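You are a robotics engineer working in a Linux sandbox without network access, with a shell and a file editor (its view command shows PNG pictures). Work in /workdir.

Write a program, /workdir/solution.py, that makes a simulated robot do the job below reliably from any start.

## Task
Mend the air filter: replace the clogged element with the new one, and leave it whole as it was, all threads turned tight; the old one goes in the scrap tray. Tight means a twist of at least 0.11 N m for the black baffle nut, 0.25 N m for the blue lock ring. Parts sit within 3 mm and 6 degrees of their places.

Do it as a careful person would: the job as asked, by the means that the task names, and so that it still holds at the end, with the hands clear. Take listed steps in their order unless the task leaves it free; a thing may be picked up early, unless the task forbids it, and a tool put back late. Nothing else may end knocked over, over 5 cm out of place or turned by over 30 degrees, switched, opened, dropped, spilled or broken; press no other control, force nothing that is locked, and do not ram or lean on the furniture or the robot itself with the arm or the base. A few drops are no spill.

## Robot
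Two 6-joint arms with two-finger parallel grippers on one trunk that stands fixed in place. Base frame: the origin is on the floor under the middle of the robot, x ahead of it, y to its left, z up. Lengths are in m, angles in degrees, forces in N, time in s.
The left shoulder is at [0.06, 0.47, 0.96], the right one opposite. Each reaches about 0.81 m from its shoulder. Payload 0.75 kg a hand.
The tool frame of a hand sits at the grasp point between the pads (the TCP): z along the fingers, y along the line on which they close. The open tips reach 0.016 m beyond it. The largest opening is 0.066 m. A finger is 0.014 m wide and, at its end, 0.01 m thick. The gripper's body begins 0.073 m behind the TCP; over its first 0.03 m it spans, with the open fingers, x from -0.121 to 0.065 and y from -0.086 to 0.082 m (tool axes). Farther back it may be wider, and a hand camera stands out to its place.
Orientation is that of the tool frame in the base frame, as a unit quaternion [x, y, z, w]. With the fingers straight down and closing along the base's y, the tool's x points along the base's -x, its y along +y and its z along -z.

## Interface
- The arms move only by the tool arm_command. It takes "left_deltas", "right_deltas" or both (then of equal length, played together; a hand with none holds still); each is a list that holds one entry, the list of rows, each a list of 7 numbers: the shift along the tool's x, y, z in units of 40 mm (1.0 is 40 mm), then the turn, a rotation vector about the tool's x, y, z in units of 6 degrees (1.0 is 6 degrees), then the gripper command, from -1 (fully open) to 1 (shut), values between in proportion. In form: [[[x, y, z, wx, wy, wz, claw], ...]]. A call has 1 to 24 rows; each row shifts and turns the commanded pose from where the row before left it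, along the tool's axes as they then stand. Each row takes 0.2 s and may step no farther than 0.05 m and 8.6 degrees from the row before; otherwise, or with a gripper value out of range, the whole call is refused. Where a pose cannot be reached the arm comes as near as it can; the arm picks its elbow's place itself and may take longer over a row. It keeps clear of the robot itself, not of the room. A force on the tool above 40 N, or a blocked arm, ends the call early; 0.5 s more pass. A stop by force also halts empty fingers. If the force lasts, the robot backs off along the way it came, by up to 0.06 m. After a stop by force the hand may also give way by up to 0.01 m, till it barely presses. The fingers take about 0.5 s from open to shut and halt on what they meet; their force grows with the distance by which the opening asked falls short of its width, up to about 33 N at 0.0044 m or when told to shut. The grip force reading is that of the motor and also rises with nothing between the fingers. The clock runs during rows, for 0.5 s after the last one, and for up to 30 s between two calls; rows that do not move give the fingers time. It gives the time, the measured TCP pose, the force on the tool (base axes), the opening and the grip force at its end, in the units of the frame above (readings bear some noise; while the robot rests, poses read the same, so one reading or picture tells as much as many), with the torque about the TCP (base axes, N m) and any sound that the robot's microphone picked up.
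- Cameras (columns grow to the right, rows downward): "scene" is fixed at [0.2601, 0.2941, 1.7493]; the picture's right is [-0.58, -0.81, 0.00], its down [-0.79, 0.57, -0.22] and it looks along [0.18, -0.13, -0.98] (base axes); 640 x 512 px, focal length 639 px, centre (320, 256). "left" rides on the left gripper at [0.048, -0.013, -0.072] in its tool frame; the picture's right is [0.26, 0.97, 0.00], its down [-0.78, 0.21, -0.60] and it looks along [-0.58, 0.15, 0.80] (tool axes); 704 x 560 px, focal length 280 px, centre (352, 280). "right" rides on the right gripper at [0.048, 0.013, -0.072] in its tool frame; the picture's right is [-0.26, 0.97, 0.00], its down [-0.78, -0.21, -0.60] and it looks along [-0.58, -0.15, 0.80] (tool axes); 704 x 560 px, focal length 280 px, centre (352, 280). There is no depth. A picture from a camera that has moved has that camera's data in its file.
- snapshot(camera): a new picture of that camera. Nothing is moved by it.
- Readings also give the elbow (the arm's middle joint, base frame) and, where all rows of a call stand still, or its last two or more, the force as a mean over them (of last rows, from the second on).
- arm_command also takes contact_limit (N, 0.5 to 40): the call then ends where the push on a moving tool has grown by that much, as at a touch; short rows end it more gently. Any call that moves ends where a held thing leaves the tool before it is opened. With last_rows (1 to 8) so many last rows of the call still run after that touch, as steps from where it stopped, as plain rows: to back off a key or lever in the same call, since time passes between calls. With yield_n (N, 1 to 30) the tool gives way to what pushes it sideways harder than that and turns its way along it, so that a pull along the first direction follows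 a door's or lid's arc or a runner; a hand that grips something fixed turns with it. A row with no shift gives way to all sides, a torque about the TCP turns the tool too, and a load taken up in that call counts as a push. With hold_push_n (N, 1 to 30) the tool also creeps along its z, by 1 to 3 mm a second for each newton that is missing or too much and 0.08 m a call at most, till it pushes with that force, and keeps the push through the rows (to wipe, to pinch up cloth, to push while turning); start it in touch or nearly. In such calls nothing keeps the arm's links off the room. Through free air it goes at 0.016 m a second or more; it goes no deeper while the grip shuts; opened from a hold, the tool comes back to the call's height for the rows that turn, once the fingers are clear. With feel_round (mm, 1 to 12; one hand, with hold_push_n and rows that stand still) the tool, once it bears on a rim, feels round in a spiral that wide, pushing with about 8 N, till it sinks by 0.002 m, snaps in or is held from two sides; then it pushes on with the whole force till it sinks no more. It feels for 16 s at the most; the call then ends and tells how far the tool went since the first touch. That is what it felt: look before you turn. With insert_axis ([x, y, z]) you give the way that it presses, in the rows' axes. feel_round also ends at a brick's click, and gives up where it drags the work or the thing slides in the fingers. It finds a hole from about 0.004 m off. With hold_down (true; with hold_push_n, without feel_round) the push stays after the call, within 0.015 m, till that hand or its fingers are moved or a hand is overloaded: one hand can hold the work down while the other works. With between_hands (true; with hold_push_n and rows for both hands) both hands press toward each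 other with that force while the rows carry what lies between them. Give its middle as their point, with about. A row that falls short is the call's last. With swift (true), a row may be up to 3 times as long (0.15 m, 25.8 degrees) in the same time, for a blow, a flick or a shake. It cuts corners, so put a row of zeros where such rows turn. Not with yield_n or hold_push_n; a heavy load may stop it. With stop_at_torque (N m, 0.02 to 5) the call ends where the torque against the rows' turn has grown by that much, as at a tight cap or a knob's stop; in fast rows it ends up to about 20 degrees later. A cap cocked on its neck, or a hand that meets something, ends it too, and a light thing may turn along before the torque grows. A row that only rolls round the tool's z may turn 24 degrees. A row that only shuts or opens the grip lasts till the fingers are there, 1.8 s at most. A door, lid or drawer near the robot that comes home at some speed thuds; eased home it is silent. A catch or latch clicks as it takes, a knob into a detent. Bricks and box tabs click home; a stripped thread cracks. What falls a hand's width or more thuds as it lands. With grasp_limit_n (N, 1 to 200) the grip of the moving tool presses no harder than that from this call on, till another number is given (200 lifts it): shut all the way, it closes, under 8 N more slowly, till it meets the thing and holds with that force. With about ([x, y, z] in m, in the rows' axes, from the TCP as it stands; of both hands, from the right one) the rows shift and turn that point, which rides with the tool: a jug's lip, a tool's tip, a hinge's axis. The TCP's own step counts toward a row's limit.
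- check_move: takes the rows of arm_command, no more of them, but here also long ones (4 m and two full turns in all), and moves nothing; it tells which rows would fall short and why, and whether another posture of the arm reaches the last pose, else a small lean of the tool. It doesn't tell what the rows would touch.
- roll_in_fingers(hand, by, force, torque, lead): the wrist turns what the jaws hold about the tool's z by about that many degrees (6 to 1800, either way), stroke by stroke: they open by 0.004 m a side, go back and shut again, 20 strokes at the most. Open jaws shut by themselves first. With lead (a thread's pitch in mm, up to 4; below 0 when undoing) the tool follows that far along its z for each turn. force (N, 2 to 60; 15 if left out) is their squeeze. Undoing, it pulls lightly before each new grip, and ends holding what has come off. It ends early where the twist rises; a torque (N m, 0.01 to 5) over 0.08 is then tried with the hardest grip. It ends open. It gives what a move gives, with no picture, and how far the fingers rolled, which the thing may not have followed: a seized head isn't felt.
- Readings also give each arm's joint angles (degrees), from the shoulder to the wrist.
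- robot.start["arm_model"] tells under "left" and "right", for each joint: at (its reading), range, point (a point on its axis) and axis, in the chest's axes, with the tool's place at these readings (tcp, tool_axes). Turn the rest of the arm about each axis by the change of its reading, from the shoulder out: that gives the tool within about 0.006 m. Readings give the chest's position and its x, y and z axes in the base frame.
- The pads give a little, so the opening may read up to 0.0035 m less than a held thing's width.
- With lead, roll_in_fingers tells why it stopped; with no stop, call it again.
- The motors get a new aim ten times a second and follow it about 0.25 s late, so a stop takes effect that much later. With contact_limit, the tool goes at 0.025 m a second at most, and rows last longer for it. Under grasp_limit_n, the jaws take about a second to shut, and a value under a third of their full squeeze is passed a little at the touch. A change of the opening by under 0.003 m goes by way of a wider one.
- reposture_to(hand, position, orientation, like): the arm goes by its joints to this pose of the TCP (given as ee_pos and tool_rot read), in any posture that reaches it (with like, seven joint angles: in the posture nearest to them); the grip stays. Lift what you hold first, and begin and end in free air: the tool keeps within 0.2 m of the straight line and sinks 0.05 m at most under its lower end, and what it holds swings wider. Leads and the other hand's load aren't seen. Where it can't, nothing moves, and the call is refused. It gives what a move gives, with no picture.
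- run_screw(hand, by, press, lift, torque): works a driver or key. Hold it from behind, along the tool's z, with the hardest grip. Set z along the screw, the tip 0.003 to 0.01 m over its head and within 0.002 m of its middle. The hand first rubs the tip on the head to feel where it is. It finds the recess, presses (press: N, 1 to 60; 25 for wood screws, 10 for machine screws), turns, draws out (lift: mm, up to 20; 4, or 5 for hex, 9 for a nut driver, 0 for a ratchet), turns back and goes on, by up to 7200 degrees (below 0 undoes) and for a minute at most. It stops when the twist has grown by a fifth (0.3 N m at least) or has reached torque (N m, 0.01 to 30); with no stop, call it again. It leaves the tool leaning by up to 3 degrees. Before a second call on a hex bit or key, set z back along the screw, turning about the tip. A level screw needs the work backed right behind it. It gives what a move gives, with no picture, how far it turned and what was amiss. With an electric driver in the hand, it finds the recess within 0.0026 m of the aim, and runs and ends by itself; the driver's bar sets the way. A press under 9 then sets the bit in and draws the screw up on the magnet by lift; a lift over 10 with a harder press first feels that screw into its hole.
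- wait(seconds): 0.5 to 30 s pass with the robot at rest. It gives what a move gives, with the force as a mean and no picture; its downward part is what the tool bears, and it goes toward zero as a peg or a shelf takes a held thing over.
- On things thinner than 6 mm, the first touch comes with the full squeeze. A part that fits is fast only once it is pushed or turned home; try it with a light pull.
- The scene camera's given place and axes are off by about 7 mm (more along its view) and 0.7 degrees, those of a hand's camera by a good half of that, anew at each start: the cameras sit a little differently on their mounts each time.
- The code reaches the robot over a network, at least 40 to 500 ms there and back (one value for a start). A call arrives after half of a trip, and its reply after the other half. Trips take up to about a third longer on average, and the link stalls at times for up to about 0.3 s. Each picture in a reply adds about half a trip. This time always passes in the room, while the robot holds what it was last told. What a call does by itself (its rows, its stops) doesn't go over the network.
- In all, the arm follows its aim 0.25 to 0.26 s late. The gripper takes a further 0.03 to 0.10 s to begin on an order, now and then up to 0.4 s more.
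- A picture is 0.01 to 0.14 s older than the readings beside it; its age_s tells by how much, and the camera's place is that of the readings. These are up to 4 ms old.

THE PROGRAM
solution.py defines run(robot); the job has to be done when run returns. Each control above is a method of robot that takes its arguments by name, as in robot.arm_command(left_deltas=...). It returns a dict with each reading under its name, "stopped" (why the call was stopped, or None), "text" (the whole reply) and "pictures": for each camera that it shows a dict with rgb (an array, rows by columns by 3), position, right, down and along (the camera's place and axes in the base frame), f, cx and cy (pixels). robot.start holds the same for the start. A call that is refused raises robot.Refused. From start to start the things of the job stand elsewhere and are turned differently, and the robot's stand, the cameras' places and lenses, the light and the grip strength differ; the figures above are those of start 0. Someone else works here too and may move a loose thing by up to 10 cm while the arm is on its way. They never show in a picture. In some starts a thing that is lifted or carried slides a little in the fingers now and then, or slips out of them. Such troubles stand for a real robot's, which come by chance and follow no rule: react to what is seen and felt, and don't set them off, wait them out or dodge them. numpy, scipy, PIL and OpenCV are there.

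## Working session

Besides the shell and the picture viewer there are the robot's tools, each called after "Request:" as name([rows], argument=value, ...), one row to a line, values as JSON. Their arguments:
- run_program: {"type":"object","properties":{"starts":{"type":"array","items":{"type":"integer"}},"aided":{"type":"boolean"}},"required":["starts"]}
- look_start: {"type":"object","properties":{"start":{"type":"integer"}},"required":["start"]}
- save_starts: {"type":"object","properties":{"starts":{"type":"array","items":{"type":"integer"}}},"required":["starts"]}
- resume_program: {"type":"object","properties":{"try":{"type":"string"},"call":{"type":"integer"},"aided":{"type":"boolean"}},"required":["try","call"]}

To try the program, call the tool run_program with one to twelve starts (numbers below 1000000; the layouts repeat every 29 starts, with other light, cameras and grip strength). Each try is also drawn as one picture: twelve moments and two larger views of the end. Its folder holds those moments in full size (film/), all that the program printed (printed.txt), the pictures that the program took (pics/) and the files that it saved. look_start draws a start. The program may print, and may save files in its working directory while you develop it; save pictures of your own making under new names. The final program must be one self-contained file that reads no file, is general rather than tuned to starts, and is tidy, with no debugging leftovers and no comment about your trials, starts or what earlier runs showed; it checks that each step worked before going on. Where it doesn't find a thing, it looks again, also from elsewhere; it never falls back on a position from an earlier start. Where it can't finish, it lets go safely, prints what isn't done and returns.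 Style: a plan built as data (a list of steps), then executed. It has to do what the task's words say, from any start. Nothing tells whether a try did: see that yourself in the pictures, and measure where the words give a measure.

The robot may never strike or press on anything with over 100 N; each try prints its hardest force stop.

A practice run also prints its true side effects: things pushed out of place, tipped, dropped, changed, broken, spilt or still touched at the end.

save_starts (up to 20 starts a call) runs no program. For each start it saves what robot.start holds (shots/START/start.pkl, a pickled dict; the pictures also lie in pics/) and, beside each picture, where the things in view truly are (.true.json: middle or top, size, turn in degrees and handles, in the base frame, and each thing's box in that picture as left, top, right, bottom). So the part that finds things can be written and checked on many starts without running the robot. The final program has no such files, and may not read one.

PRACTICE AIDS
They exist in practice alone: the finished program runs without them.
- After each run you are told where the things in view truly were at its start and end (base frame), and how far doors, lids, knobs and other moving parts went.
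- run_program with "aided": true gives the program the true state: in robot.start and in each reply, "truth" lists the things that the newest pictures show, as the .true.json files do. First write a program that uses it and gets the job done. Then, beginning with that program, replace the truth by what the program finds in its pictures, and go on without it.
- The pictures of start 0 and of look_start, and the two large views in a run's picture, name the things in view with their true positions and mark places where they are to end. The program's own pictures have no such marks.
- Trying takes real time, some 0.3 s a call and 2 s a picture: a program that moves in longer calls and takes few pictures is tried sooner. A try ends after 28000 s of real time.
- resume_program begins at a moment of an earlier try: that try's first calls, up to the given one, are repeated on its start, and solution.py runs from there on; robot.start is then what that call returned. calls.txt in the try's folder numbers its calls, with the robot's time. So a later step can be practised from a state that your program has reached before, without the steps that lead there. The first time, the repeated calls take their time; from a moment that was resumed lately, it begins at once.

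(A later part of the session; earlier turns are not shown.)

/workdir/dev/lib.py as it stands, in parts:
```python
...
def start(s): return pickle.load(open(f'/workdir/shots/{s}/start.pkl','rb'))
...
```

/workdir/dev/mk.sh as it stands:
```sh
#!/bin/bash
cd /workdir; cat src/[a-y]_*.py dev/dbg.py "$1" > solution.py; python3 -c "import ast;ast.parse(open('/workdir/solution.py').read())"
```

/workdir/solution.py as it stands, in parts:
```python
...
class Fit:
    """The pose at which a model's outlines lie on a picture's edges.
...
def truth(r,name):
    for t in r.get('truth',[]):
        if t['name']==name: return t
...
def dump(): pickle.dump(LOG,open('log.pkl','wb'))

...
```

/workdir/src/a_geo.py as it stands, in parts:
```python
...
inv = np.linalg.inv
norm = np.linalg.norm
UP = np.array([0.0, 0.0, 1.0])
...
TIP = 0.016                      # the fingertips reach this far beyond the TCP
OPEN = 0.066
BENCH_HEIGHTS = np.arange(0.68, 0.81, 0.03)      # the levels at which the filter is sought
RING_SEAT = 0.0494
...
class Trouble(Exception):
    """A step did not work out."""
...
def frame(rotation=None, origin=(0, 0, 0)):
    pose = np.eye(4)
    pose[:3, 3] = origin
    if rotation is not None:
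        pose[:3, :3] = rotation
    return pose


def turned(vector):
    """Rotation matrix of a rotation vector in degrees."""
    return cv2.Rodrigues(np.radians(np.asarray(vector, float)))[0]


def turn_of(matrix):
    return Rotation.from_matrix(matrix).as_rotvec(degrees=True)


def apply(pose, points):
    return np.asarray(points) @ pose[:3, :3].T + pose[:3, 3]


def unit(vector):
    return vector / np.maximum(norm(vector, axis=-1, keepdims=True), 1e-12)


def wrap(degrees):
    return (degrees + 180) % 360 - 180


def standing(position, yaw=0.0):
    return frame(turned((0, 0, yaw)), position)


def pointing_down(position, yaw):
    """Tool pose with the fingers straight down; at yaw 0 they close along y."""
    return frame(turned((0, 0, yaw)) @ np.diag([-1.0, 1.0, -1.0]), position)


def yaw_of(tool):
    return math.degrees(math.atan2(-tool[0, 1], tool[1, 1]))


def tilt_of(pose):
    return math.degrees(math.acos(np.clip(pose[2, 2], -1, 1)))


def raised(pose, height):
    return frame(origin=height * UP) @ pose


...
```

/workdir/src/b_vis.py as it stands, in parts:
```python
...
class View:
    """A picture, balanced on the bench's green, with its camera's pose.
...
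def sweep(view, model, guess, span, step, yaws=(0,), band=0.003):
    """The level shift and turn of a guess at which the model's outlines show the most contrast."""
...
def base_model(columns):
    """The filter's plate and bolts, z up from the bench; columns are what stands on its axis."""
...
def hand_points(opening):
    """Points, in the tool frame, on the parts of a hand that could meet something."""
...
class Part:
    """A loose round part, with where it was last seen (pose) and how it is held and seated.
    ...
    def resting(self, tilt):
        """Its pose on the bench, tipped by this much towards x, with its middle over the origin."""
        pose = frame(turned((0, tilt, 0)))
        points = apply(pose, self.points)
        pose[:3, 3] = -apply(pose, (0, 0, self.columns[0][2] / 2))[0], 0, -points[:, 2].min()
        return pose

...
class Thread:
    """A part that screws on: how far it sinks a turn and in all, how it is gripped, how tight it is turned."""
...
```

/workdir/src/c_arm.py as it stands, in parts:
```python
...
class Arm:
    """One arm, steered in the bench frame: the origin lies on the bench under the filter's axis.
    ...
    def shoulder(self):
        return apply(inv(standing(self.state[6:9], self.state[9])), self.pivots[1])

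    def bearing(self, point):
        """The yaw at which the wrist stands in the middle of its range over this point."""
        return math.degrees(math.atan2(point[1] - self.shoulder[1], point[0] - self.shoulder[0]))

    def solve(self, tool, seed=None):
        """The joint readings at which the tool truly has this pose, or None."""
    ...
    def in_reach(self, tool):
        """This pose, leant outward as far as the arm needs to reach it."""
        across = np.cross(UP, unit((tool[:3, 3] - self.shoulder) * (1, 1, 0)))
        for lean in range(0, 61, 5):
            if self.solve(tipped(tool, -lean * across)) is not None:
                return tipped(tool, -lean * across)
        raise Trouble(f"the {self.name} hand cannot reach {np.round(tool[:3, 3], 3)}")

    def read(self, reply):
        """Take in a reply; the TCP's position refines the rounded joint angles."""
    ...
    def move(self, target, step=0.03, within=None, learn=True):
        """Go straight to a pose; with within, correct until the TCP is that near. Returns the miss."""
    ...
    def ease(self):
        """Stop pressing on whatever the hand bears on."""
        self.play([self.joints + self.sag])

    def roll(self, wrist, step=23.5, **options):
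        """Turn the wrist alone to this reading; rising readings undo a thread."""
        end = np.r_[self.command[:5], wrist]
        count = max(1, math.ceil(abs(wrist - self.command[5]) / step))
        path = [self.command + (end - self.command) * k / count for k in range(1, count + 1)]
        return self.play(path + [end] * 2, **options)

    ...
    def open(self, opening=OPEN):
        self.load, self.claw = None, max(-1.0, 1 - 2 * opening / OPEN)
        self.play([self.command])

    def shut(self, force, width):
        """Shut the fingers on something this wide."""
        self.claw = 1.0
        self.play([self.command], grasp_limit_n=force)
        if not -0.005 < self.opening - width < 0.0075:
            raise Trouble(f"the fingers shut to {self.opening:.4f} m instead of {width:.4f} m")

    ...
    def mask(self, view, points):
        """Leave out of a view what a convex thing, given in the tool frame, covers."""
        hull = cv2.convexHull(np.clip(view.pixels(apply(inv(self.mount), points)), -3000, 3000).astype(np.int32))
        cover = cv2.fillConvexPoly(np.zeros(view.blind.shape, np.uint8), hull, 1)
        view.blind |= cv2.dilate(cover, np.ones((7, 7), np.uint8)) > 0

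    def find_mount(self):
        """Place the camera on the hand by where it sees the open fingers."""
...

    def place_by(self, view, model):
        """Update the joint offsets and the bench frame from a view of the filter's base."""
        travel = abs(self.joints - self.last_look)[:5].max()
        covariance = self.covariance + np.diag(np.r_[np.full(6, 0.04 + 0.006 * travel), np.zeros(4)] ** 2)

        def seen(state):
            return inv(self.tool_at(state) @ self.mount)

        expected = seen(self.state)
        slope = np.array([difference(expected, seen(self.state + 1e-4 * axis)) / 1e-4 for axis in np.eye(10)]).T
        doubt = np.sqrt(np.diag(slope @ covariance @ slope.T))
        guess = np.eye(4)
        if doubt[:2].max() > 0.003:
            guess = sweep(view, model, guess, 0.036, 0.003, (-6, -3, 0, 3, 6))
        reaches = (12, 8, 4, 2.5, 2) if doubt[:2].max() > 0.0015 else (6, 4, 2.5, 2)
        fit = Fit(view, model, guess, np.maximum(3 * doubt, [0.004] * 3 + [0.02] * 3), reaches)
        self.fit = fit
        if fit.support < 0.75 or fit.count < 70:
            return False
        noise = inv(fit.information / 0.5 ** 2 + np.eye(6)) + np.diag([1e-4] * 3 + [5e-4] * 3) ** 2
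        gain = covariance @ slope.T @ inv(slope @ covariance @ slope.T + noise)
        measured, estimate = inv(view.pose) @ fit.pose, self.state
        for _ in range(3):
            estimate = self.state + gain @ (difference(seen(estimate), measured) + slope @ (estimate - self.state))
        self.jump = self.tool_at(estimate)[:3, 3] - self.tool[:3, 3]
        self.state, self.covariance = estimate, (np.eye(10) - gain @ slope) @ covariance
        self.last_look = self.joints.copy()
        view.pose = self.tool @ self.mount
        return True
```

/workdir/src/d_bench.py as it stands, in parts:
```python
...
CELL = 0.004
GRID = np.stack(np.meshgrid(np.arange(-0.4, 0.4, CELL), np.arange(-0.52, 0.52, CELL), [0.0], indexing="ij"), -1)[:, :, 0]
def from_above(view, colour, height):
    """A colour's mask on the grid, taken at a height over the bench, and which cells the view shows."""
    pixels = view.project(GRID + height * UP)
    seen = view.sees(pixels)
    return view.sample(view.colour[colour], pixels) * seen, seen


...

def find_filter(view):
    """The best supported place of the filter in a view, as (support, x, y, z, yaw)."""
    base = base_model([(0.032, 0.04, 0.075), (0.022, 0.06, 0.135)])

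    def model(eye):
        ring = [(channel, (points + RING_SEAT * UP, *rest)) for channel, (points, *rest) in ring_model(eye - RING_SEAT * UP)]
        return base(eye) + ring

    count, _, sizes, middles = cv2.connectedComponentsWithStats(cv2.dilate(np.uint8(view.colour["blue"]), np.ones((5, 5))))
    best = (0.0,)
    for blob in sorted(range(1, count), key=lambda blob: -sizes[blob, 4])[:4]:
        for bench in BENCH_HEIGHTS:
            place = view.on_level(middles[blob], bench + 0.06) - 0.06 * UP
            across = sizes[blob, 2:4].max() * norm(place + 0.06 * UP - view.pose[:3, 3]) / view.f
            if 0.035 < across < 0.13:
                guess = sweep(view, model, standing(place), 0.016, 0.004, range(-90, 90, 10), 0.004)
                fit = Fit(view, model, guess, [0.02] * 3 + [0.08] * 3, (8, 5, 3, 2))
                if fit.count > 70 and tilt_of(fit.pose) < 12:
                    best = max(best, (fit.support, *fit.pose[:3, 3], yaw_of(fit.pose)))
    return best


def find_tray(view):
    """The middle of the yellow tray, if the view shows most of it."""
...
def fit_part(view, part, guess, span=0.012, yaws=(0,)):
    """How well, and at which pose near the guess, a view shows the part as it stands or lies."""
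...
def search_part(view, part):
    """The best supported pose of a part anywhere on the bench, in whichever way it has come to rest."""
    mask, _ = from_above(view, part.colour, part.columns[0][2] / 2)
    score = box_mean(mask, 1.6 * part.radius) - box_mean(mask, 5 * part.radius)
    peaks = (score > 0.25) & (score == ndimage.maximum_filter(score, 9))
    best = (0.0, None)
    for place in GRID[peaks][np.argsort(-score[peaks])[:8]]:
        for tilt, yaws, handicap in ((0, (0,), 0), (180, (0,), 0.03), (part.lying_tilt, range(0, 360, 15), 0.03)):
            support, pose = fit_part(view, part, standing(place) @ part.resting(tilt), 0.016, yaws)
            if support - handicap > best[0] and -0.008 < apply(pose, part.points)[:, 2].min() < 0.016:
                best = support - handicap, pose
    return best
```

```bash
cd /workdir && python3 - <<'E'
p='src/d_bench.py'; s=open(p).read()
s=s.replace('''def find_filter(view):
    """The best supported place of the filter in a view, as (support, x, y, z, yaw)."""''','''def find_filter(view, levels):
    """The best supported pose of the closed filter in a view, sought at these levels of the bench."""''')
s=s.replace("best = (0.0,)\n    for blob","best = (0.0, None)\n    for blob")
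s=s.replace("for bench in BENCH_HEIGHTS:","for bench in levels:")
s=s.replace('''                if fit.count > 70 and tilt_of(fit.pose) < 12:
                    best = max(best, (fit.support, *fit.pose[:3, 3], yaw_of(fit.pose)))
    return best''','''                if fit.count > 70 and tilt_of(fit.pose) < 12 and fit.support > best[0]:
                    best = fit.support, fit.pose
        if best[0] > 0.6:
            break
    return best''')
open(p,'w').write(s)
p='src/c_arm.py'; s=open(p).read()
s=s.replace("def place_by(self, view, model):","def place_by(self, view, model, guess=None):")
s=s.replace('''        guess = np.eye(4)
        if doubt[:2].max() > 0.003:
            guess = sweep(view, model, guess, 0.036, 0.003, (-6, -3, 0, 3, 6))
''','''        if guess is None:
            guess = sweep(view, model, np.eye(4), 0.018, 0.003) if doubt[:2].max() > 0.003 else np.eye(4)
''')
open(p,'w').write(s)
E
cat > src/e_job.py <<'E'

# ---------------------------------------------------------------- the job

PINCH = 0.008        # the pads bear this far beyond the TCP
STROKE = 150         # the wrist's reading at either end of a stroke


class Job:
    """What is known of the bench, and the steps of the job."""

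    def __init__(self, robot):
        self.robot = robot
        self.arms = [Arm(robot, "left"), Arm(robot, "right")]
        self.hand = self.arms[0]
        self.parts = {
            "bowl": Part("bowl", "blue", RING + BOWL + DRAIN, bowl_model, bowl_model, 0.050, 0.0368, RING_SEAT, 100),
            "nut": Part("baffle nut", "black", NUT, nut_model, nut_model, 0.0225, 0.0215, 0.089, 103),
            "old": Part("clogged element", "brown", ELEMENT, element_model, close_element_model, 0.028, 0.0236, 0.059, 90),
            "new": Part("new element", "white", ELEMENT, element_model, close_element_model, 0.028, 0.0236, 0.059, 90),
        }
        self.threads = {
            "ring": Thread("lock ring", self.parts["bowl"], ring_model, 0.0206, 0.0577, 0.002, 0.005, 10, 0.45),
            "nut": Thread("baffle nut", self.parts["nut"], nut_model, 0.0225, 0.0215, 0.001, 0.006, 10, 0.22),
        }
        for key in ("bowl", "nut", "old"):
            self.parts[key].pose = standing(self.parts[key].seat * UP)
        self.tray = None
        self.free = np.zeros(GRID.shape[:2], bool)       # where bare bench has been seen
        self.blocked = np.zeros(GRID.shape[:2], bool)

    # -------- seeing

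    def on_axis(self):
        """The columns that stand on the filter's axis."""
        columns = [(0.016, 0.05, 0.06), (0.004, 0.06, 0.104)]
        for part in self.parts.values():
            if part.on_filter and all(arm.load is not part for arm in self.arms):
                columns += [(radius + 0.002, low + part.pose[2, 3], high + part.pose[2, 3] + 0.003)
                            for radius, low, high in part.columns]
        return columns

    def look(self, arm):
        """Take a picture, and bring the hold on a carried part, the arm's place and the map up to date."""
        view = arm.look()
        if arm.load:
            self.measure_hold(arm, view)
            arm.mask(view, apply(arm.hold, arm.load.points))
        arm.placed = arm.place_by(view, base_model(self.on_axis()))
        if arm.calibrated:
            self.free |= from_above(view, "green", 0.0)[0] > 0.9
        return view

    def measure_hold(self, arm, view):
        """Find how a carried part sits in the fingers; it may have slid."""
        tool, part, fits = arm.tool, arm.load, []
        for slide in (0, -0.003, -0.006, -0.009, -0.012):
            guess = raised(tool @ arm.hold, slide)
            fits.append(Fit(view, part.close_model, guess, [0.003, 0.0006, 0.003, 0.008, 0.06, 1e-4], (8, 5, 3, 2)))
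            if fits[0].support > 0.8:
                break
        best = max(fits, key=lambda fit: fit.support - 0.05 * (fit is not fits[0]))
        if best.support > 0.55:
            arm.hold = inv(tool) @ best.pose
        part.pose = tool @ arm.hold
        return best.support

    def sight(self, view, part):
        """Update a part's pose from a view: near where it was, else anywhere on the bench."""
        support, pose = 0.0, None
        if part.pose is not None:
            support, pose = fit_part(view, part, part.pose)
        if support < (0.55 if part.on_filter else 0.8):
            support, pose = max((support, pose), search_part(view, part), key=lambda found: found[0])
            if support < 0.68:
                return False
        part.pose = pose
        return True

    def stations(self, near):
        """Poses from which to search the bench, those for a last known place first."""
        home = unit(sum(arm.shoulder for arm in self.arms) * (1, 1, 0))
        side = np.cross(UP, home)
        places = [0.06 * home + across * side for across in (0.0, -0.15, 0.15, -0.3, 0.3)]
        if near is not None:
            places.sort(key=lambda place: norm(place[:2] - near[:2]))
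        for height, turns in ((0.2, (0, 100)), (0.17, (-100, 165))):
            for place in places:
                arm = min(self.arms, key=lambda arm: norm(place - arm.shoulder) - 0.1 * (arm is self.hand))
                reach = (place - arm.shoulder) * (1, 1, 0)
                point = place - unit(reach) * max(0.0, norm(reach) - 0.54)
                for turn in turns:
                    yield arm, pointing_down(point + height * UP, arm.bearing(point) + turn)

    def hunt(self, name, near, found):
        """Look from one station after another until found(view) holds."""
        for arm, tool in self.stations(near):
            if not any(other.load for other in self.arms if other is not arm):
                self.travel(arm, tool)
                if found(self.look(arm)):
                    return
        raise Trouble(f"the {name} is nowhere to be seen")

    def locate(self, part):
        near = None if part.pose is None else part.pose[:3, 3]
        self.hunt(part.name, near, lambda view: self.sight(view, part))

    def sight_tray(self, view):
        middle = find_tray(view)
        if middle is not None:
            self.tray = middle
        return middle is not None

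    # -------- room to move

    def things(self, without=None):
        """What stands on the bench, as columns (x, y, radius, top)."""
        things = [(0, 0, 0.043, 0.046), (0, 0, 0.026, 0.06), (0, -0.028, 0.066, 0.014), (0, 0.028, 0.066, 0.014),
                  (0, 0, 0.016, 0.105)]
        if self.tray is not None:
            things.append((*self.tray[:2], 0.075, 0.03))
        for part in self.parts.values():
            if part.pose is not None and part is not without and all(arm.load is not part for arm in self.arms):
                points = apply(part.pose, part.points)
                middle = points[:, :2].mean(0)
                things.append((*middle, norm(points[:, :2] - middle, axis=1).max(), points[:, 2].max()))
        return np.array(things)

    def room(self):
        """For each cell, how far it lies within the bench that is bare or bears known things."""
        known = ndimage.binary_closing(self.free, iterations=2)
        for x, y, radius, _ in self.things():
            known |= norm(GRID[..., :2] - (x, y), axis=-1) < radius + 0.02
        known &= ~self.blocked
        return CELL * (ndimage.distance_transform_edt(known) - ndimage.distance_transform_edt(~known))

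    def best_pose(self, arm, options, opening, part):
        """Of (cost, tool pose, ...) the one in reach that keeps the hand clearest of everything but part."""
        things, room, shape, rated = self.things(part), self.room(), hand_points(opening), []
        for cost, tool, *rest in options:
            points = apply(tool, shape)
            if points[:, 2].min() > 0.0005:
                aside = norm(points[:, None, :2] - things[:, :2], axis=2) - things[:, 2]
                gap = np.maximum(aside, points[:, 2:] - things[:, 3]).min()
                cells = ((points[:, :2] - GRID[0, 0, :2]) / CELL).T
                overhang = np.clip(0.015 - ndimage.map_coordinates(room, cells, order=1, mode="nearest"), 0, None)
                wrist = abs(wrap(yaw_of(tool) - arm.bearing(tool[:3, 3])))
                cost += 400 * max(0.0, 0.018 - gap) + 30 * overhang.max() + 30 * overhang.mean() + wrist / 300
                rated.append((cost, tool, *rest))
        for option in sorted(rated, key=lambda option: option[0]):
            if arm.solve(option[1]) is not None and arm.solve(raised(option[1], 0.04)) is not None:
                return option
        return None

    def free_spot(self, part, takers):
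        """A place on the bare bench, near the filter, where these arms can set a part down and take it up."""
        places, things = GRID[..., :2], self.things(part)
        aside = norm(places[..., None, :] - things[:, :2], axis=-1) - things[:, 2]
        score = (2 * np.minimum(np.minimum(self.room(), aside.min(-1)), part.radius + 0.02)
                 + 0.6 * np.minimum(self.room(), 0.09) + 0.6 * np.minimum(aside[..., things[:, 3] > 0.07].min(-1), 0.11)
                 + 0.5 * np.minimum(aside.min(-1), 0.06) - 0.15 * norm(places, axis=-1))
        for arm in takers:
            reach = norm(places - arm.shoulder[:2], axis=-1)
            score -= 3 * np.clip(0.28 - reach, 0, None) + 3 * np.clip(reach - 0.555, 0, None)
        return GRID.reshape(-1, 3)[score.argmax()]

    # -------- moving

    def rest(self, arm):
        """Take a hand up and back, away from the work."""
        middle = sum(other.shoulder for other in self.arms) / 2
        across = unit(arm.shoulder - middle)
        ahead = unit(-middle - across * (-middle @ across) - UP * -middle[2])
        place = arm.shoulder + 0.3 * ahead - 0.06 * across + 0.06 * UP
        if norm(arm.tool[:3, 3] - place) > 0.05:
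            self.rise(arm, arm.tool)
            arm.move(pointing_down(place, arm.bearing(place)))

    def safe_height(self, arm, tool):
        """The TCP's height at which the hand and its load pass over everything."""
        points = hand_points(OPEN)
        if arm.load:
            points = np.r_[points, apply(arm.hold, arm.load.points)]
        return self.things()[:, 3].max() + 0.022 - min((points @ pose[2, :3]).min() for pose in (tool, arm.tool))

    def rise(self, arm, toward):
        lack = self.safe_height(arm, toward) - arm.tool[2, 3]
        if lack > 0.008:
            arm.move(arm.in_reach(raised(arm.tool, lack)), step=0.015)

    def travel(self, arm, tool):
        """Go over everything to a pose, or to the place above it if it lies lower."""
        for other in self.arms:
            if other is not arm:
                self.rest(other)
        self.rise(arm, tool)
        arm.move(arm.in_reach(raised(tool, max(0.0, self.safe_height(arm, tool) - tool[2, 3]))))

    def press(self, arm, tool, depth):
        """Go down to a pose and, if nothing is met, up to depth beyond it. Returns whether it met something."""
        for extra in np.arange(0.004, depth + 0.0041, 0.003):
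            if arm.move(raised(tool, -extra), step=0.003, learn=False)[2] < -0.003:
                return True
        return False

    def withdraw(self, arm, part):
        """Let go and draw the fingers back along themselves until they are clear of the part."""
        arm.ease()
        arm.open(min(OPEN, part.width + 0.024))
        arm.move(arm.in_reach(arm.tool @ frame(origin=-(part.height - part.grip_height + 0.035) * UP)), step=0.01)

    # -------- taking up and setting down

    def grasps(self, part, leans):
        """The ways to take a part as it stands or lies: (cost, tool pose)."""
        middle = apply(part.pose, (part.grip_height - PINCH) * UP)
        axis, tilt = part.pose[:3, 2], tilt_of(part.pose)
        if tilt < 45:
            ways = [(yaw, lean, abs(lean) / 15) for yaw in range(0, 360, 15) for lean in leans]
        elif tilt > 135:
            ways = [(yaw, lean, 0.0) for yaw in range(0, 360, 15) for lean in (-46, 30)]
            middle = apply(part.pose, 0.55 * part.height * UP) + 0.003 * UP
        else:
            heading = math.degrees(math.atan2(axis[1], axis[0]))
            ways = [(heading + turn, sign * lean, (46 - lean) / 15) for turn, sign in ((0, 1), (180, -1))
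                    for lean in (15, 30, 38, 46)]
            middle = apply(part.pose, min(0.6 * part.height, 0.04) * UP) + 0.002 * UP
        return [(cost, pointing_down(middle, yaw) @ frame(turned((0, lean, 0))) @ frame(origin=-PINCH * UP))
                for yaw, lean, cost in ways]

    def plan_grasp(self, arm, part, leans):
        option = self.best_pose(arm, self.grasps(part, leans), min(OPEN, part.width + 0.024), part)
        return None if option is None else option[1]

    def pick(self, arm, part, tool):
        """Take a part up with the planned grasp. Returns False if it is no longer as the plan had it."""
        planned = part.pose
        self.travel(arm, tool)
        arm.open(OPEN)
        clear = part.height - part.grip_height + TIP + 0.012
        for back in (clear, 0.0, 0.0):
            if not self.sight(self.look(arm), part):
                self.locate(part)
                return False
            shift = apply(part.pose, 0.5 * part.height * UP) - apply(planned, 0.5 * part.height * UP)
            if norm(shift) > 0.015 or part.pose[:3, 2] @ planned[:3, 2] < 0.96:
                return False
            aim = frame(origin=shift) @ tool @ frame(origin=-back * UP)
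            if back:
                arm.open(min(OPEN, part.width + 0.024))
                arm.move(arm.in_reach(aim), step=0.015)
            elif norm(aim[:3, 3] - arm.tool[:3, 3]) > 0.0012:
                arm.move(aim, step=0.01, within=0.0008)
        arm.shut(20, part.width)
        hold = inv(arm.tool) @ part.pose
        hold[1, 3], axis = 0.0, unit(hold[:3, 2] * (1, 0, 1))
        hold[:3, :3] = np.c_[np.cross((0, -1, 0), axis), (0, -1, 0), axis]
        arm.load, arm.hold = part, hold
        lift = 0.11 - part.pose[2, 3] if part.on_filter else 0.03
        arm.move(arm.in_reach(raised(arm.tool, max(lift, 0.01))), step=0.005)
        self.look(arm)
        return True

    def set_down(self, arm, choose_spot, floor=0.0):
        """Stand the carried part on the bench, or as nearly upright as the hand can turn it."""
        part = arm.load
        for _ in range(4):
            spot = choose_spot()
            option = self.plan_place(arm, spot + floor * UP)
            self.travel(arm, option[1])
            view = self.look(arm)
            green, seen = from_above(view, "green", 0.0)
            near = norm(GRID - spot, axis=-1) < part.radius + 0.008
            taken = near & seen & (green < 0.5)
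            if floor or taken.sum() < 8:
                break
            self.blocked |= taken
        for height in (0.02, 0.0):
            tool = self.plan_place(arm, spot + floor * UP, option[2:])[1]
            if height:
                arm.move(raised(tool, height), step=0.015)
                self.look(arm)
            else:
                self.press(arm, tool, 0.009)
        part.pose = arm.tool @ arm.hold
        self.withdraw(arm, part)

    def plan_place(self, arm, spot, way=None):
        """(cost, tool pose, yaw, tilt) for resting the carried part at a spot."""
        part, options = arm.load, []
        slant = math.degrees(math.atan2(arm.hold[0, 2], -arm.hold[2, 2]))
        tilts = [0] if abs(slant) < 30 else [-np.sign(slant) * tilt for tilt in range(0, 121, 5)]
        for yaw, tilt in [way] if way else ((yaw, tilt) for yaw in range(0, 360, 15) for tilt in tilts):
            tool = standing(spot, yaw) @ part.resting(tilt) @ inv(arm.hold)
            options.append((abs(tilt) / 10, tool, yaw, tilt))
        option = options[0] if way else self.best_pose(arm, options, part.width + 0.024, part)
        if option is None:
            raise Trouble(f"the {arm.name} hand cannot set the {part.name} down")
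        return option

    def fetch(self, part):
        """Get a part into the working hand, upright and gripped from straight above."""
        for _ in range(8):
            if self.hand.load is part:
                return
            if part.pose is None:
                self.locate(part)
            tool = self.plan_grasp(self.hand, part, [0]) if tilt_of(part.pose) < 45 else None
            if tool is not None:
                self.pick(self.hand, part, tool)
                continue
            for arm in sorted(self.arms, key=lambda arm: norm(arm.shoulder - part.pose[:3, 3]) - 0.05 * (arm is self.hand)):
                tool = self.plan_grasp(arm, part, [0, -15, -30, -45, 15, 30])
                if tool is not None:
                    if self.pick(arm, part, tool):
                        self.set_down(arm, lambda: self.free_spot(part, {arm, self.hand}))
                        self.confirm(arm, part)
                    break
            else:
                raise Trouble(f"neither hand can reach the {part.name}")
        raise Trouble(f"the {part.name} could not be taken up")

    def confirm(self, arm, part):
        """See where a part has come to rest."""
        if not self.sight(self.look(arm), part):
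            self.locate(part)

    # -------- threads

    def thread_height(self, thread):
        """Look, and return how far a threaded part stands above its seat."""
        part, view = thread.part, self.look(self.hand)
        fits = [Fit(view, thread.model, standing((0, 0, part.pose[2, 3] + shift)), [4e-4, 4e-4, 0.003, 0.004, 0.004, 1e-4])
                for shift in (-0.002, 0, 0.002)]
        fit = max(fits, key=lambda fit: fit.count)
        if fit.support < 0.55:
            raise Trouble(f"the {thread.name} is not seen on its thread")
        part.pose = standing(fit.pose[2, 3] * UP)
        return fit.pose[2, 3] - part.seat

    def over_thread(self, thread, wrist, above=0.0):
        place = (thread.part.pose[2, 3] + thread.grip_height + above) * UP
        return pointing_down(place, self.hand.bearing(place) + wrist)

    def straddle(self, thread, wrist):
        """Bring the open fingers down round a threaded part."""
        arm = self.hand
        self.travel(arm, self.over_thread(thread, wrist))
        arm.open(OPEN)
        for above in (0.03, 0.012):
            self.look(arm)
            arm.move(self.over_thread(thread, wrist, above), step=0.01, within=0.0015)

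    def stroke(self, thread, start, force, **options):
        """Grip, turn the wrist to the other end of its range and keep hold. False if it stopped on torque."""
        arm = self.hand
        arm.move(self.over_thread(thread, start), step=0.005, within=0.0008)
        arm.shut(force, thread.width)
        return arm.roll(-start, **options)

    def swing_back(self, thread, start):
        self.hand.open(min(OPEN, thread.width + 0.024))
        self.hand.roll(start)

    # -------- the steps

    def survey(self):
        levels = BENCH_HEIGHTS
        support, pose = max((find_filter(View(picture), levels) for picture in self.robot.start["pictures"].values()),
                            key=lambda found: found[0])
        if support < 0.6:
            raise Trouble("the filter is nowhere to be seen")
        for arm in self.arms:
            arm.state[6:] = *pose[:3, 3], yaw_of(pose)
        self.hand = min(self.arms, key=lambda arm: norm(arm.shoulder))
        for arm in sorted(self.arms, key=lambda arm: arm is self.hand):
            self.calibrate(arm)

    def calibrate(self, arm):
        """Learn where the camera sits on the hand and where the hand is against the filter's plate."""
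        toward = unit(arm.shoulder * (1, 1, 0))
        place = toward * max(0.02, norm(arm.shoulder[:2]) - 0.5) + 0.2 * UP
        good, mounted = 0, False
        for turn in (0, 60, -60, 30, -30, 110, -110) if arm is self.hand else (0, 40, -40, 20, -20, 0):
            self.travel(arm, pointing_down(place, arm.bearing(place) + turn))
            mounted = mounted or arm.find_mount()
            if mounted and not arm.calibrated:
                view = arm.look()
                support, pose = find_filter(view, (-0.02, 0.0, 0.02))
                arm.calibrated = support > 0.6 and arm.place_by(view, base_model(self.on_axis()), pose)
            if arm.calibrated:
                view = self.look(arm)
                good += arm.placed
                self.sight_tray(view)
                if good > 1 or self.parts["new"].pose is None:
                    self.sight(view, self.parts["new"])
            if good == 3:
                return
        if not good:
            raise Trouble(f"the {arm.name} hand's camera does not make out the filter's plate")

    def find_the_rest(self):
        if self.tray is None:
            self.hunt("scrap tray", None, self.sight_tray)
        if self.parts["new"].pose is None:
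            self.locate(self.parts["new"])

    def unscrew(self, key):
        thread = self.threads[key]
        self.straddle(thread, -STROKE)
        heights = [self.thread_height(thread)]
        for _ in range(16):
            self.stroke(thread, -STROKE, 20 if heights[-1] > 0.001 else 200)
            self.swing_back(thread, -STROKE)
            heights.append(self.thread_height(thread))
            if len(heights) > 2 and heights[-1] > 0.7 * thread.length and heights[-1] - heights[-3] < 0.7 * thread.pitch:
                return
        raise Trouble(f"the {thread.name} does not come off its thread")

    def set_aside(self, key):
        part = self.parts[key]
        self.fetch(part)
        self.set_down(self.hand, lambda: self.free_spot(part, [self.hand]))
        self.confirm(self.hand, part)
        if part.on_filter:
            raise Trouble(f"the {part.name} is still on the filter")

    def scrap(self, key):
        part, arm = self.parts[key], self.hand
        self.fetch(part)
        self.travel(arm, self.plan_place(arm, self.tray)[1])
        if not self.sight_tray(self.look(arm)):
            self.hunt("scrap tray", self.tray, self.sight_tray)
        self.set_down(arm, lambda: self.tray, floor=0.004)

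    def mount(self, key):
        part, arm = self.parts[key], self.hand
        self.fetch(part)
        rest = part.seat + {"nut": 0.006}.get(key, 0.0)

        def at(height):
            spin = turn_of((pointing_down((0, 0, 0), arm.bearing((0, 0))) @ arm.hold)[:3, :3])[2]
            return standing(height * UP, spin) @ inv(arm.hold)

        self.travel(arm, at(0.112))
        for height in (0.112, 0.108 if key == "nut" else 0.09, *([] if key == "nut" else [rest + 0.014])):
            self.look(arm)
            arm.move(at(height), step=0.006, within=0.0007)
        self.look(arm)
        arm.move(at(height), within=0.0007)
        self.press(arm, at(rest), 0.003)
        part.pose = arm.tool @ arm.hold
        self.withdraw(arm, part)
        self.confirm(arm, part)

    def screw_tight(self, key):
        pass
E
cat > src/f_run.py <<'E'

PLAN = [
    ("find the filter", Job.survey),
    ("find the scrap tray and the new element", Job.find_the_rest),
    ("unscrew the lock ring", Job.unscrew, "ring"),
    ("set the bowl and its ring aside", Job.set_aside, "bowl"),
    ("unscrew the baffle nut", Job.unscrew, "nut"),
    ("set the baffle nut aside", Job.set_aside, "nut"),
    ("put the clogged element in the scrap tray", Job.scrap, "old"),
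    ("put the new element on the filter", Job.mount, "new"),
    ("put the baffle nut on the stud", Job.mount, "nut"),
    ("turn the baffle nut tight", Job.screw_tight, "nut"),
    ("put the bowl and its ring back", Job.mount, "bowl"),
    ("turn the lock ring tight", Job.screw_tight, "ring"),
]


def run(robot):
    job = Job(robot)
    for words, step, *arguments in PLAN:
        step(job, *arguments)
E
cat > dev/dbg.py <<'E'

import pickle, time, os
np.set_printoptions(precision=2, suppress=True, linewidth=170)
def mm(v): return np.round(np.asarray(v)*1000,1).tolist()
class D: job=None; calls=0; F=None; log=[]; truth={}; t=0; out=None; step=''
def P(*a):
    D.out=D.out or open('dbg.txt','w'); print(f'{D.t:.0f}/{D.calls}',*a,file=D.out,flush=True)
def state(arm,tag=''):
    T=arm.tool; r=arm.reply; h=arm.name
    P(tag,h[0],mm(T[:3,3]),'lean %.1f'%(180-tilt_of(T)),'q6 %.1f'%arm.joints[5],'lag',np.round(arm.command-arm.joints-arm.sag,1).tolist(),'op',mm(arm.opening),r[h+'_grasp_force'],'Tz',r[h+'_ft_torque'][2],r['stopped'] or '')
NAMES={'bowl':'blue lock ring','baffle nut':'black baffle nut','clogged element':'clogged element','new element':'new element'}
def tstr(part):
    t=D.truth.get(NAMES[part.name])
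    if not t or D.F is None: return ''
    return f" TRUE {np.round((np.array(t['centre'][:2])-D.F)*1000).tolist()} foot {(t['foot_top_z'][0]-.74)*1000:.0f} tilt {t['tilt']} yaw {t['yaw']}"
def pstr(p): return 'None' if p is None else f'{mm(p[:3,3])} tilt {tilt_of(p):.1f}'
class Spy:
    def __init__(s,robot): s.r=robot; s.start=robot.start; s.Refused=robot.Refused; s.see(robot.start)
    def see(s,r):
        D.t=r.get('time',D.t)
        if r.get('truth'):
            D.truth={t['name']:t for t in r['truth']}
            if D.F is None and 'yellow swirl ring' in D.truth: D.F=np.array(D.truth['yellow swirl ring']['centre'][:2])
        for l in r['text'].split('\n'):
            if not l.startswith(('left_','right_','chest','time')) and 'stopped' not in l and l.strip() and 'truth' not in l and 'picture' not in l: P('   text:',l[:150])
        return r
    def __getattr__(s,n):
        def call(**k):
            D.calls+=1; return s.see(getattr(s.r,n)(**k))
        return call
def hook(cls,name,after):
    f=getattr(cls,name)
    def g(self,*a,**k):
        try: r=f(self,*a,**k)
        except Trouble as e:
            if not getattr(e,'told',0): P('TROUBLE in',name,e); e.told=1
            raise
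        after(self,r,*a,**k); return r
    g.__name__=name; setattr(cls,name,g); return g
def _look(job,v,arm):
    D.log.append(dict(tag=f'{D.t:.0f} {D.step[:22]}',pose=v.pose.copy(),tool=arm.tool,mount=arm.mount,opening=arm.opening,f=v.f,centre=v.centre,blind=np.packbits(v.blind),hand=arm.name,rgb=cv2.imencode('.jpg',v.rgb,[1,96])[1].tobytes(),hold=arm.hold if arm.load else None))
    if arm.placed and norm(arm.jump)>.002: P(f'  #{len(D.log)-1} jump',mm(arm.jump),'%.2f'%arm.fit.support,arm.fit.count)
hook(Job,'look',_look)
hook(Job,'measure_hold',lambda job,r,arm,v:P(f'  #{len(D.log)} hold',mm(arm.hold[:3,3]),'%.1f'%math.degrees(math.atan2(arm.hold[0,2],-arm.hold[2,2])),'s %.2f'%r,'at',pstr(arm.load.pose),tstr(arm.load)))
hook(Job,'sight',lambda job,r,v,part:P(f'  #{len(D.log)-1} sight',part.name,r,pstr(part.pose),tstr(part)))
hook(Job,'sight_tray',lambda job,r,v:P(f'  #{len(D.log)-1} tray',r,job.tray))
hook(Job,'thread_height',lambda job,r,t:P(f'  #{len(D.log)-1} height',mm(r),tstr(t.part)))
hook(Job,'press',lambda job,r,arm,tool,d:state(arm,f'  press {r} aim {mm(tool[:3,3])}'))
hook(Job,'pick',lambda job,r,arm,part,tool:P(' pick',part.name,arm.name,r,mm(tool[:3,3]),'yaw %.0f lean %.0f'%(yaw_of(tool),180-tilt_of(tool))))
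hook(Job,'free_spot',lambda job,r,*a:P('  spot',mm(r)))
hook(Arm,'shut',lambda arm,r,*a:state(arm,f'  shut n{arm.tries}'))
hook(Arm,'move',lambda *a,**k:None)
hook(Arm,'find_mount',lambda arm,r:P('  mount',arm.name,r,mm(arm.mount[:3,3])))
def _step(words,f,k):
    def g(job,*a):
        D.job=job; D.step=words
        for arm in job.arms: arm.robot=None
        rb=job.robot; job.robot=None
        pickle.dump(dict(job={n:v for n,v in job.__dict__.items() if n in('tray','free','blocked')},hand=job.arms.index(job.hand),parts={n:p.pose for n,p in job.parts.items()},
            arms=[{n:v for n,v in arm.__dict__.items() if n not in('robot','fit','load','reply')} for arm in job.arms],F=D.F,calls=D.calls),open(f'step{k}.pkl','wb'))
        job.robot=rb
        for arm in job.arms: arm.robot=rb
        P('STEP',k,words,'real %.0f'%(time.time()-D.t0))
        return getattr(job,f.__name__)(*a)
    return g
PLAN[:]=[(w,_step(w,f,k),*a) for k,(w,f,*a) in enumerate(PLAN)]
RESUME=None
_run=run; _init=Job.__init__
def _resumed(job,robot):
    if RESUME:
        st=pickle.load(open(f'/workdir/runs/{RESUME[0]}/step{RESUME[1]}.pkl','rb')); now=robot.start
        robot.start=pickle.load(open(f'/workdir/runs/{RESUME[0]}/start.pkl','rb')); _init(job,robot)
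        job.__dict__.update(st['job']); job.hand=job.arms[st['hand']]; D.F=st['F']; D.calls=st['calls']
        for n,p in st['parts'].items(): job.parts[n].pose=p
        for arm,a in zip(job.arms,st['arms']): arm.__dict__.update(a); arm.reply=now
    else: _init(job,robot)
    pickle.dump(robot.start,open('start.pkl','wb'))
Job.__init__=_resumed
def run(robot):
    D.t0=time.time()
    if RESUME: del PLAN[:RESUME[1]]
    try: _run(Spy(robot))
    finally:
        pickle.dump(D.log,open('log.pkl','wb')); P('END real %.0f'%(time.time()-D.t0))
E
sed -i 's/^    rgb=l\[.rgb.\]$/    rgb=l["rgb"]\n    if isinstance(rgb,bytes): rgb=cv2.imdecode(np.frombuffer(rgb,np.uint8),1)/' dev/lib.py
cat > dev/x1.py <<'E'

del PLAN[9:]
E
dev/mk.sh dev/x1.py
```

```text
(no output)
```

Request:
run_program(starts=[15], aided=true)

```text
start 15: the program ran to its end; ended at 544 s after 273 calls; force stops 0; side effects: none; picture: runs/014_start15/film.png
truly, at the start (base frame, m): yellow swirl ring middle [0.415, 0.08, 0.796], turned -90.0 degrees; new element middle [0.453, 0.252, 0.755], turned 78.0 degrees; clear filter bowl middle [0.415, 0.08, 0.831], turned -90.0 degrees; black baffle nut middle [0.415, 0.08, 0.836], turned -90.0 degrees; blue lock ring middle [0.415, 0.08, 0.797], turned -90.0 degrees; clogged element middle [0.415, 0.08, 0.814], turned -90.0 degrees; filter scrap top [0.345, 0.321, 0.744], turned -118.0 degrees; leaflet middle [0.647, 0.088, 0.873], turned -82.0 degrees; scrap tray middle [0.345, 0.321, 0.754], turned -118.0 degrees
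truly, at the end (base frame, m): yellow swirl ring middle [0.415, 0.08, 0.796], turned -90.0 degrees; new element middle [0.415, 0.08, 0.814], turned -151.0 degrees; clear filter bowl middle [0.331, 0.188, 0.779], turned -136.0 degrees; black baffle nut middle [0.415, 0.08, 0.842], turned 58.0 degrees; blue lock ring middle [0.33, 0.188, 0.748], turned -76.0 degrees; clogged element middle [0.347, 0.322, 0.759], turned -90.0 degrees; filter scrap top [0.345, 0.321, 0.744], turned -118.0 degrees; leaflet middle [0.647, 0.088, 0.873], turned -82.0 degrees; green abrasive flap middle [0.381, -0.494, 0.766], turned 0.0 degrees; blue abrasive flap middle [0.445, -0.494, 0.766], turned 0.0 degrees; blue abrasive flap middle [0.381, -0.54, 0.766], turned 0.0 degrees; scrap tray middle [0.345, 0.321, 0.754], turned -118.0 degrees; red abrasive flap middle [0.445, -0.54, 0.766], turned 0.0 degrees; red abrasive flap middle [0.509, -0.494, 0.766], turned 0.0 degrees; red abrasive flap middle [0.381, -0.586, 0.766], turned 0.0 degrees; cream flap holder middle [0.445, -0.54, 0.747], turned -90.0 degrees
```

```bash
cd /workdir && cut -c1-170 runs/014_start15/dbg.txt | head -n 120
```

```text
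0/0 STEP 0 find the filter real 0
7/1    text: left joints allow a turn about the tool's z of: [170.0, -170.0]
10/2    text: right joints allow a turn about the tool's z of: [170.0, -170.0]
10/3    text: taken
10/3   mount right True [52.4, 14.1, -71.4]
10/4    text: taken
10/5    text: taken
10/5   #0 tray False None
10/5   #0 sight new element True [34.9, 163.8, 6.3] tilt 0.3  TRUE [38.0, 172.0] foot 0 tilt 0 yaw 78.0
17/6    text: right joints allow a turn about the tool's z of: [210.0, -130.0]
17/7    text: taken
17/7   #1 tray True [-0.07  0.23  0.  ]
17/7   #1 sight new element True [35.1, 161.7, 7.7] tilt 0.3  TRUE [38.0, 172.0] foot 0 tilt 0 yaw 78.0
21/8    text: right joints allow a turn about the tool's z of: [130.0, -210.0]
21/9    text: taken
21/9   #2 tray False [-0.07  0.23  0.  ]
21/9   #2 sight new element False [35.1, 161.7, 7.7] tilt 0.3  TRUE [38.0, 172.0] foot 0 tilt 0 yaw 78.0
27/10    text: right joints allow a turn about the tool's z of: [170.0, -170.0]
31/11    text: left joints allow a turn about the tool's z of: [170.0, -170.0]
31/12    text: taken
31/12   mount left True [52.4, -13.7, -80.4]
31/13    text: taken
31/14    text: taken
31/14   #3 tray False [-0.07  0.23  0.  ]
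37/15    text: left joints allow a turn about the tool's z of: [230.0, -110.0]
37/16    text: taken
37/16   #4 tray True [-0.07  0.24  0.  ]
37/16   #4 sight new element False [35.1, 161.7, 7.7] tilt 0.3  TRUE [38.0, 172.0] foot 0 tilt 0 yaw 78.0
44/17    text: left joints allow a turn about the tool's z of: [110.0, -230.0]
44/18    text: taken
44/18   #5 tray False [-0.07  0.24  0.  ]
44/18   #5 sight new element False [35.1, 161.7, 7.7] tilt 0.3  TRUE [38.0, 172.0] foot 0 tilt 0 yaw 78.0
44/18 STEP 1 find the scrap tray and the new element real 61
44/18 STEP 2 unscrew the lock ring real 61
51/19    text: left joints allow a turn about the tool's z of: [20.0, -320.0]
52/20    text: left joints allow a turn about the tool's z of: [20.0, -320.0]
52/21    text: taken
52/21   #6 jump [0.1, 2.0, 0.7] 0.97 228
56/22    text: left joints allow a turn about the tool's z of: [20.0, -320.0]
56/23    text: taken
58/24    text: left joints allow a turn about the tool's z of: [20.0, -320.0]
58/25    text: taken
58/25   #8 height -1.8  TRUE [0.0, 0.0] foot 49 tilt 0 yaw -90.0
61/26    text: left joints allow a turn about the tool's z of: [20.0, -320.0]
63/27    text: left joints allow a turn about the tool's z of: [20.0, -320.0]
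63/27   shut n0 l [0.4, -0.3, 66.8] lean 0.2 q6 -150.4 lag [0.0, -0.2, 0.1, 0.1, -0.0, 0.0] op 57.4 26.7 Tz 0.01 
66/28    text: left joints allow a turn about the tool's z of: [320.0, -20.0]
68/29    text: left joints allow a turn about the tool's z of: [320.0, -20.0]
72/30    text: left joints allow a turn about the tool's z of: [20.0, -320.0]
72/31    text: taken
72/31   #9 height 1.2  TRUE [0.0, 0.0] foot 50 tilt 0 yaw -150.0
74/32    text: left joints allow a turn about the tool's z of: [20.0, -320.0]
76/33    text: left joints allow a turn about the tool's z of: [20.0, -320.0]
77/34    text: left joints allow a turn about the tool's z of: [20.0, -320.0]
77/34   shut n1 l [-0.3, 0.5, 72.4] lean 0.1 q6 -150.1 lag [-0.0, 0.2, -0.3, -0.0, 0.2, 0.0] op 56.5 15.9 Tz -0.06 
81/35    text: left joints allow a turn about the tool's z of: [320.0, -20.0]
82/36    text: left joints allow a turn about the tool's z of: [320.0, -20.0]
86/37    text: left joints allow a turn about the tool's z of: [20.0, -320.0]
86/38    text: taken
86/38   #10 height 1.8  TRUE [0.0, 0.0] foot 52 tilt 0 yaw 150.0
88/39    text: left joints allow a turn about the tool's z of: [20.0, -320.0]
90/40    text: left joints allow a turn about the tool's z of: [20.0, -320.0]
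90/40   shut n0 l [-0.0, 0.2, 71.4] lean 0.1 q6 -150.3 lag [-0.0, -0.0, -0.0, -0.1, 0.0, 0.1] op 57.5 15.8 Tz 0.04 
94/41    text: left joints allow a turn about the tool's z of: [320.0, -20.0]
95/42    text: left joints allow a turn about the tool's z of: [320.0, -20.0]
99/43    text: left joints allow a turn about the tool's z of: [20.0, -320.0]
99/44    text: taken
99/44   #11 height 3.8  TRUE [0.0, 0.0] foot 54 tilt 0 yaw 90.0
102/45    text: left joints allow a turn about the tool's z of: [20.0, -320.0]
103/46    text: left joints allow a turn about the tool's z of: [20.0, -320.0]
103/46   shut n0 l [-0.2, -0.2, 72.7] lean 0.3 q6 -150.1 lag [0.0, 0.1, -0.2, 0.0, 0.4, 0.1] op 57.7 16.3 Tz -0.02 
107/47    text: left joints allow a turn about the tool's z of: [320.0, -20.0]
108/48    text: left joints allow a turn about the tool's z of: [320.0, -20.0]
112/49    text: left joints allow a turn about the tool's z of: [20.0, -320.0]
112/50    text: taken
112/50   #12 height 3.7  TRUE [0.0, 0.0] foot 54 tilt 0 yaw 30.0
114/51    text: left joints allow a turn about the tool's z of: [20.0, -320.0]
116/52    text: left joints allow a turn about the tool's z of: [20.0, -320.0]
116/52   shut n0 l [0.4, -0.4, 75.3] lean 0.0 q6 -150.2 lag [-0.0, 0.0, 0.3, -0.0, -0.2, 0.1] op 56.5 16.1 Tz 0.05 
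120/53    text: left joints allow a turn about the tool's z of: [320.0, -20.0]
121/54    text: left joints allow a turn about the tool's z of: [320.0, -20.0]
125/55    text: left joints allow a turn about the tool's z of: [20.0, -320.0]
125/56    text: taken
125/56   #13 height 3.5  TRUE [0.0, 0.0] foot 54 tilt 0 yaw -30.0
125/56 STEP 3 set the bowl and its ring aside real 164
129/57    text: left joints allow a turn about the tool's z of: [20.0, -320.0]
134/58    text: left joints allow a turn about the tool's z of: [180.0, -170.0]
135/59    text: left joints allow a turn about the tool's z of: [180.0, -170.0]
135/60    text: taken
135/60   #14 sight bowl True [0.0, -0.3, 50.1] tilt 0.6  TRUE [0.0, 0.0] foot 54 tilt 0 yaw -30.0
137/61    text: left joints allow a turn about the tool's z of: [180.0, -170.0]
139/62    text: left joints allow a turn about the tool's z of: [180.0, -170.0]
139/63    text: taken
139/63   #15 sight bowl True [-0.0, -0.2, 50.1] tilt 0.8  TRUE [0.0, 0.0] foot 54 tilt 0 yaw -30.0
143/64    text: left joints allow a turn about the tool's z of: [180.0, -170.0]
143/65    text: taken
143/65   #16 sight bowl True [0.0, -0.0, 52.4] tilt 0.3  TRUE [0.0, 0.0] foot 54 tilt 0 yaw -30.0
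146/66    text: left joints allow a turn about the tool's z of: [180.0, -170.0]
146/66   shut n0 l [-0.1, 0.4, 103.5] lean 0.2 q6 6.0 lag [0.0, 0.1, 0.2, -0.0, -0.4, -0.0] op 36.6 16.7 Tz 0.0 
150/67    text: left joints allow a turn about the tool's z of: [180.0, -170.0]
150/68    text: taken
150/68   #17 hold [-1.1, 0.6, 55.5] -0.3 s 0.61 at [0.8, 0.0, 104.6] tilt 0.5  TRUE [0.0, 0.0] foot 107 tilt 0 yaw -30.0
150/68  pick bowl left True [0.0, 0.0, 102.9] yaw -45 lean 0
150/68   spot [-80.0, 112.0, 0.0]
153/69    text: left joints allow a turn about the tool's z of: [180.0, -170.0]
156/70    text: left joints allow a turn about the tool's z of: [130.0, -210.0]
156/71    text: taken
156/71   #18 hold [-1.4, 0.5, 55.2] 1.8 s 0.78 at [-79.4, 110.1, 133.7] tilt 3.0  TRUE [-86.0, 107.0] foot 136 tilt 1 yaw -75.0
159/72    text: left joints allow a turn about the tool's z of: [130.0, -210.0]
159/73    text: taken
159/73   #19 hold [-0.9, 0.4, 53.6] 0.8 s 0.81 at [-79.1, 113.9, 20.7] tilt 1.4  TRUE [-85.0, 109.0] foot 20 tilt 2 yaw -75.0
163/74    text: left joints allow a turn about the tool's z of: [130.0, -210.0]
165/75    text: left joints allow a turn about the tool's z of: [130.0, -210.0]
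165/75   press True aim [-80.1, 112.1, 53.6] l [-78.6, 112.0, 49.9] lean 0.6 q6 -39.7 lag [-0.1, 0.5, -0.1, 0.1, -0.0, -0.0] op 36.6 16.1 Tz -0.05 
166/76    text: left joints allow a turn about the tool's z of: [130.0, -210.0]
168/77    text: left joints allow a turn about the tool's z of: [130.0, -210.0]
171/78    text: left joints allow a turn about the tool's z of: [130.0, -210.0]
171/79    text: taken
171/79   #20 jump [-4.5, -5.2, -0.7] 0.85 116
171/79   #20 sight bowl True [-83.4, 107.0, -0.5] tilt 0.8  TRUE [-85.0, 108.0] foot 0 tilt 0 yaw -76.0
```

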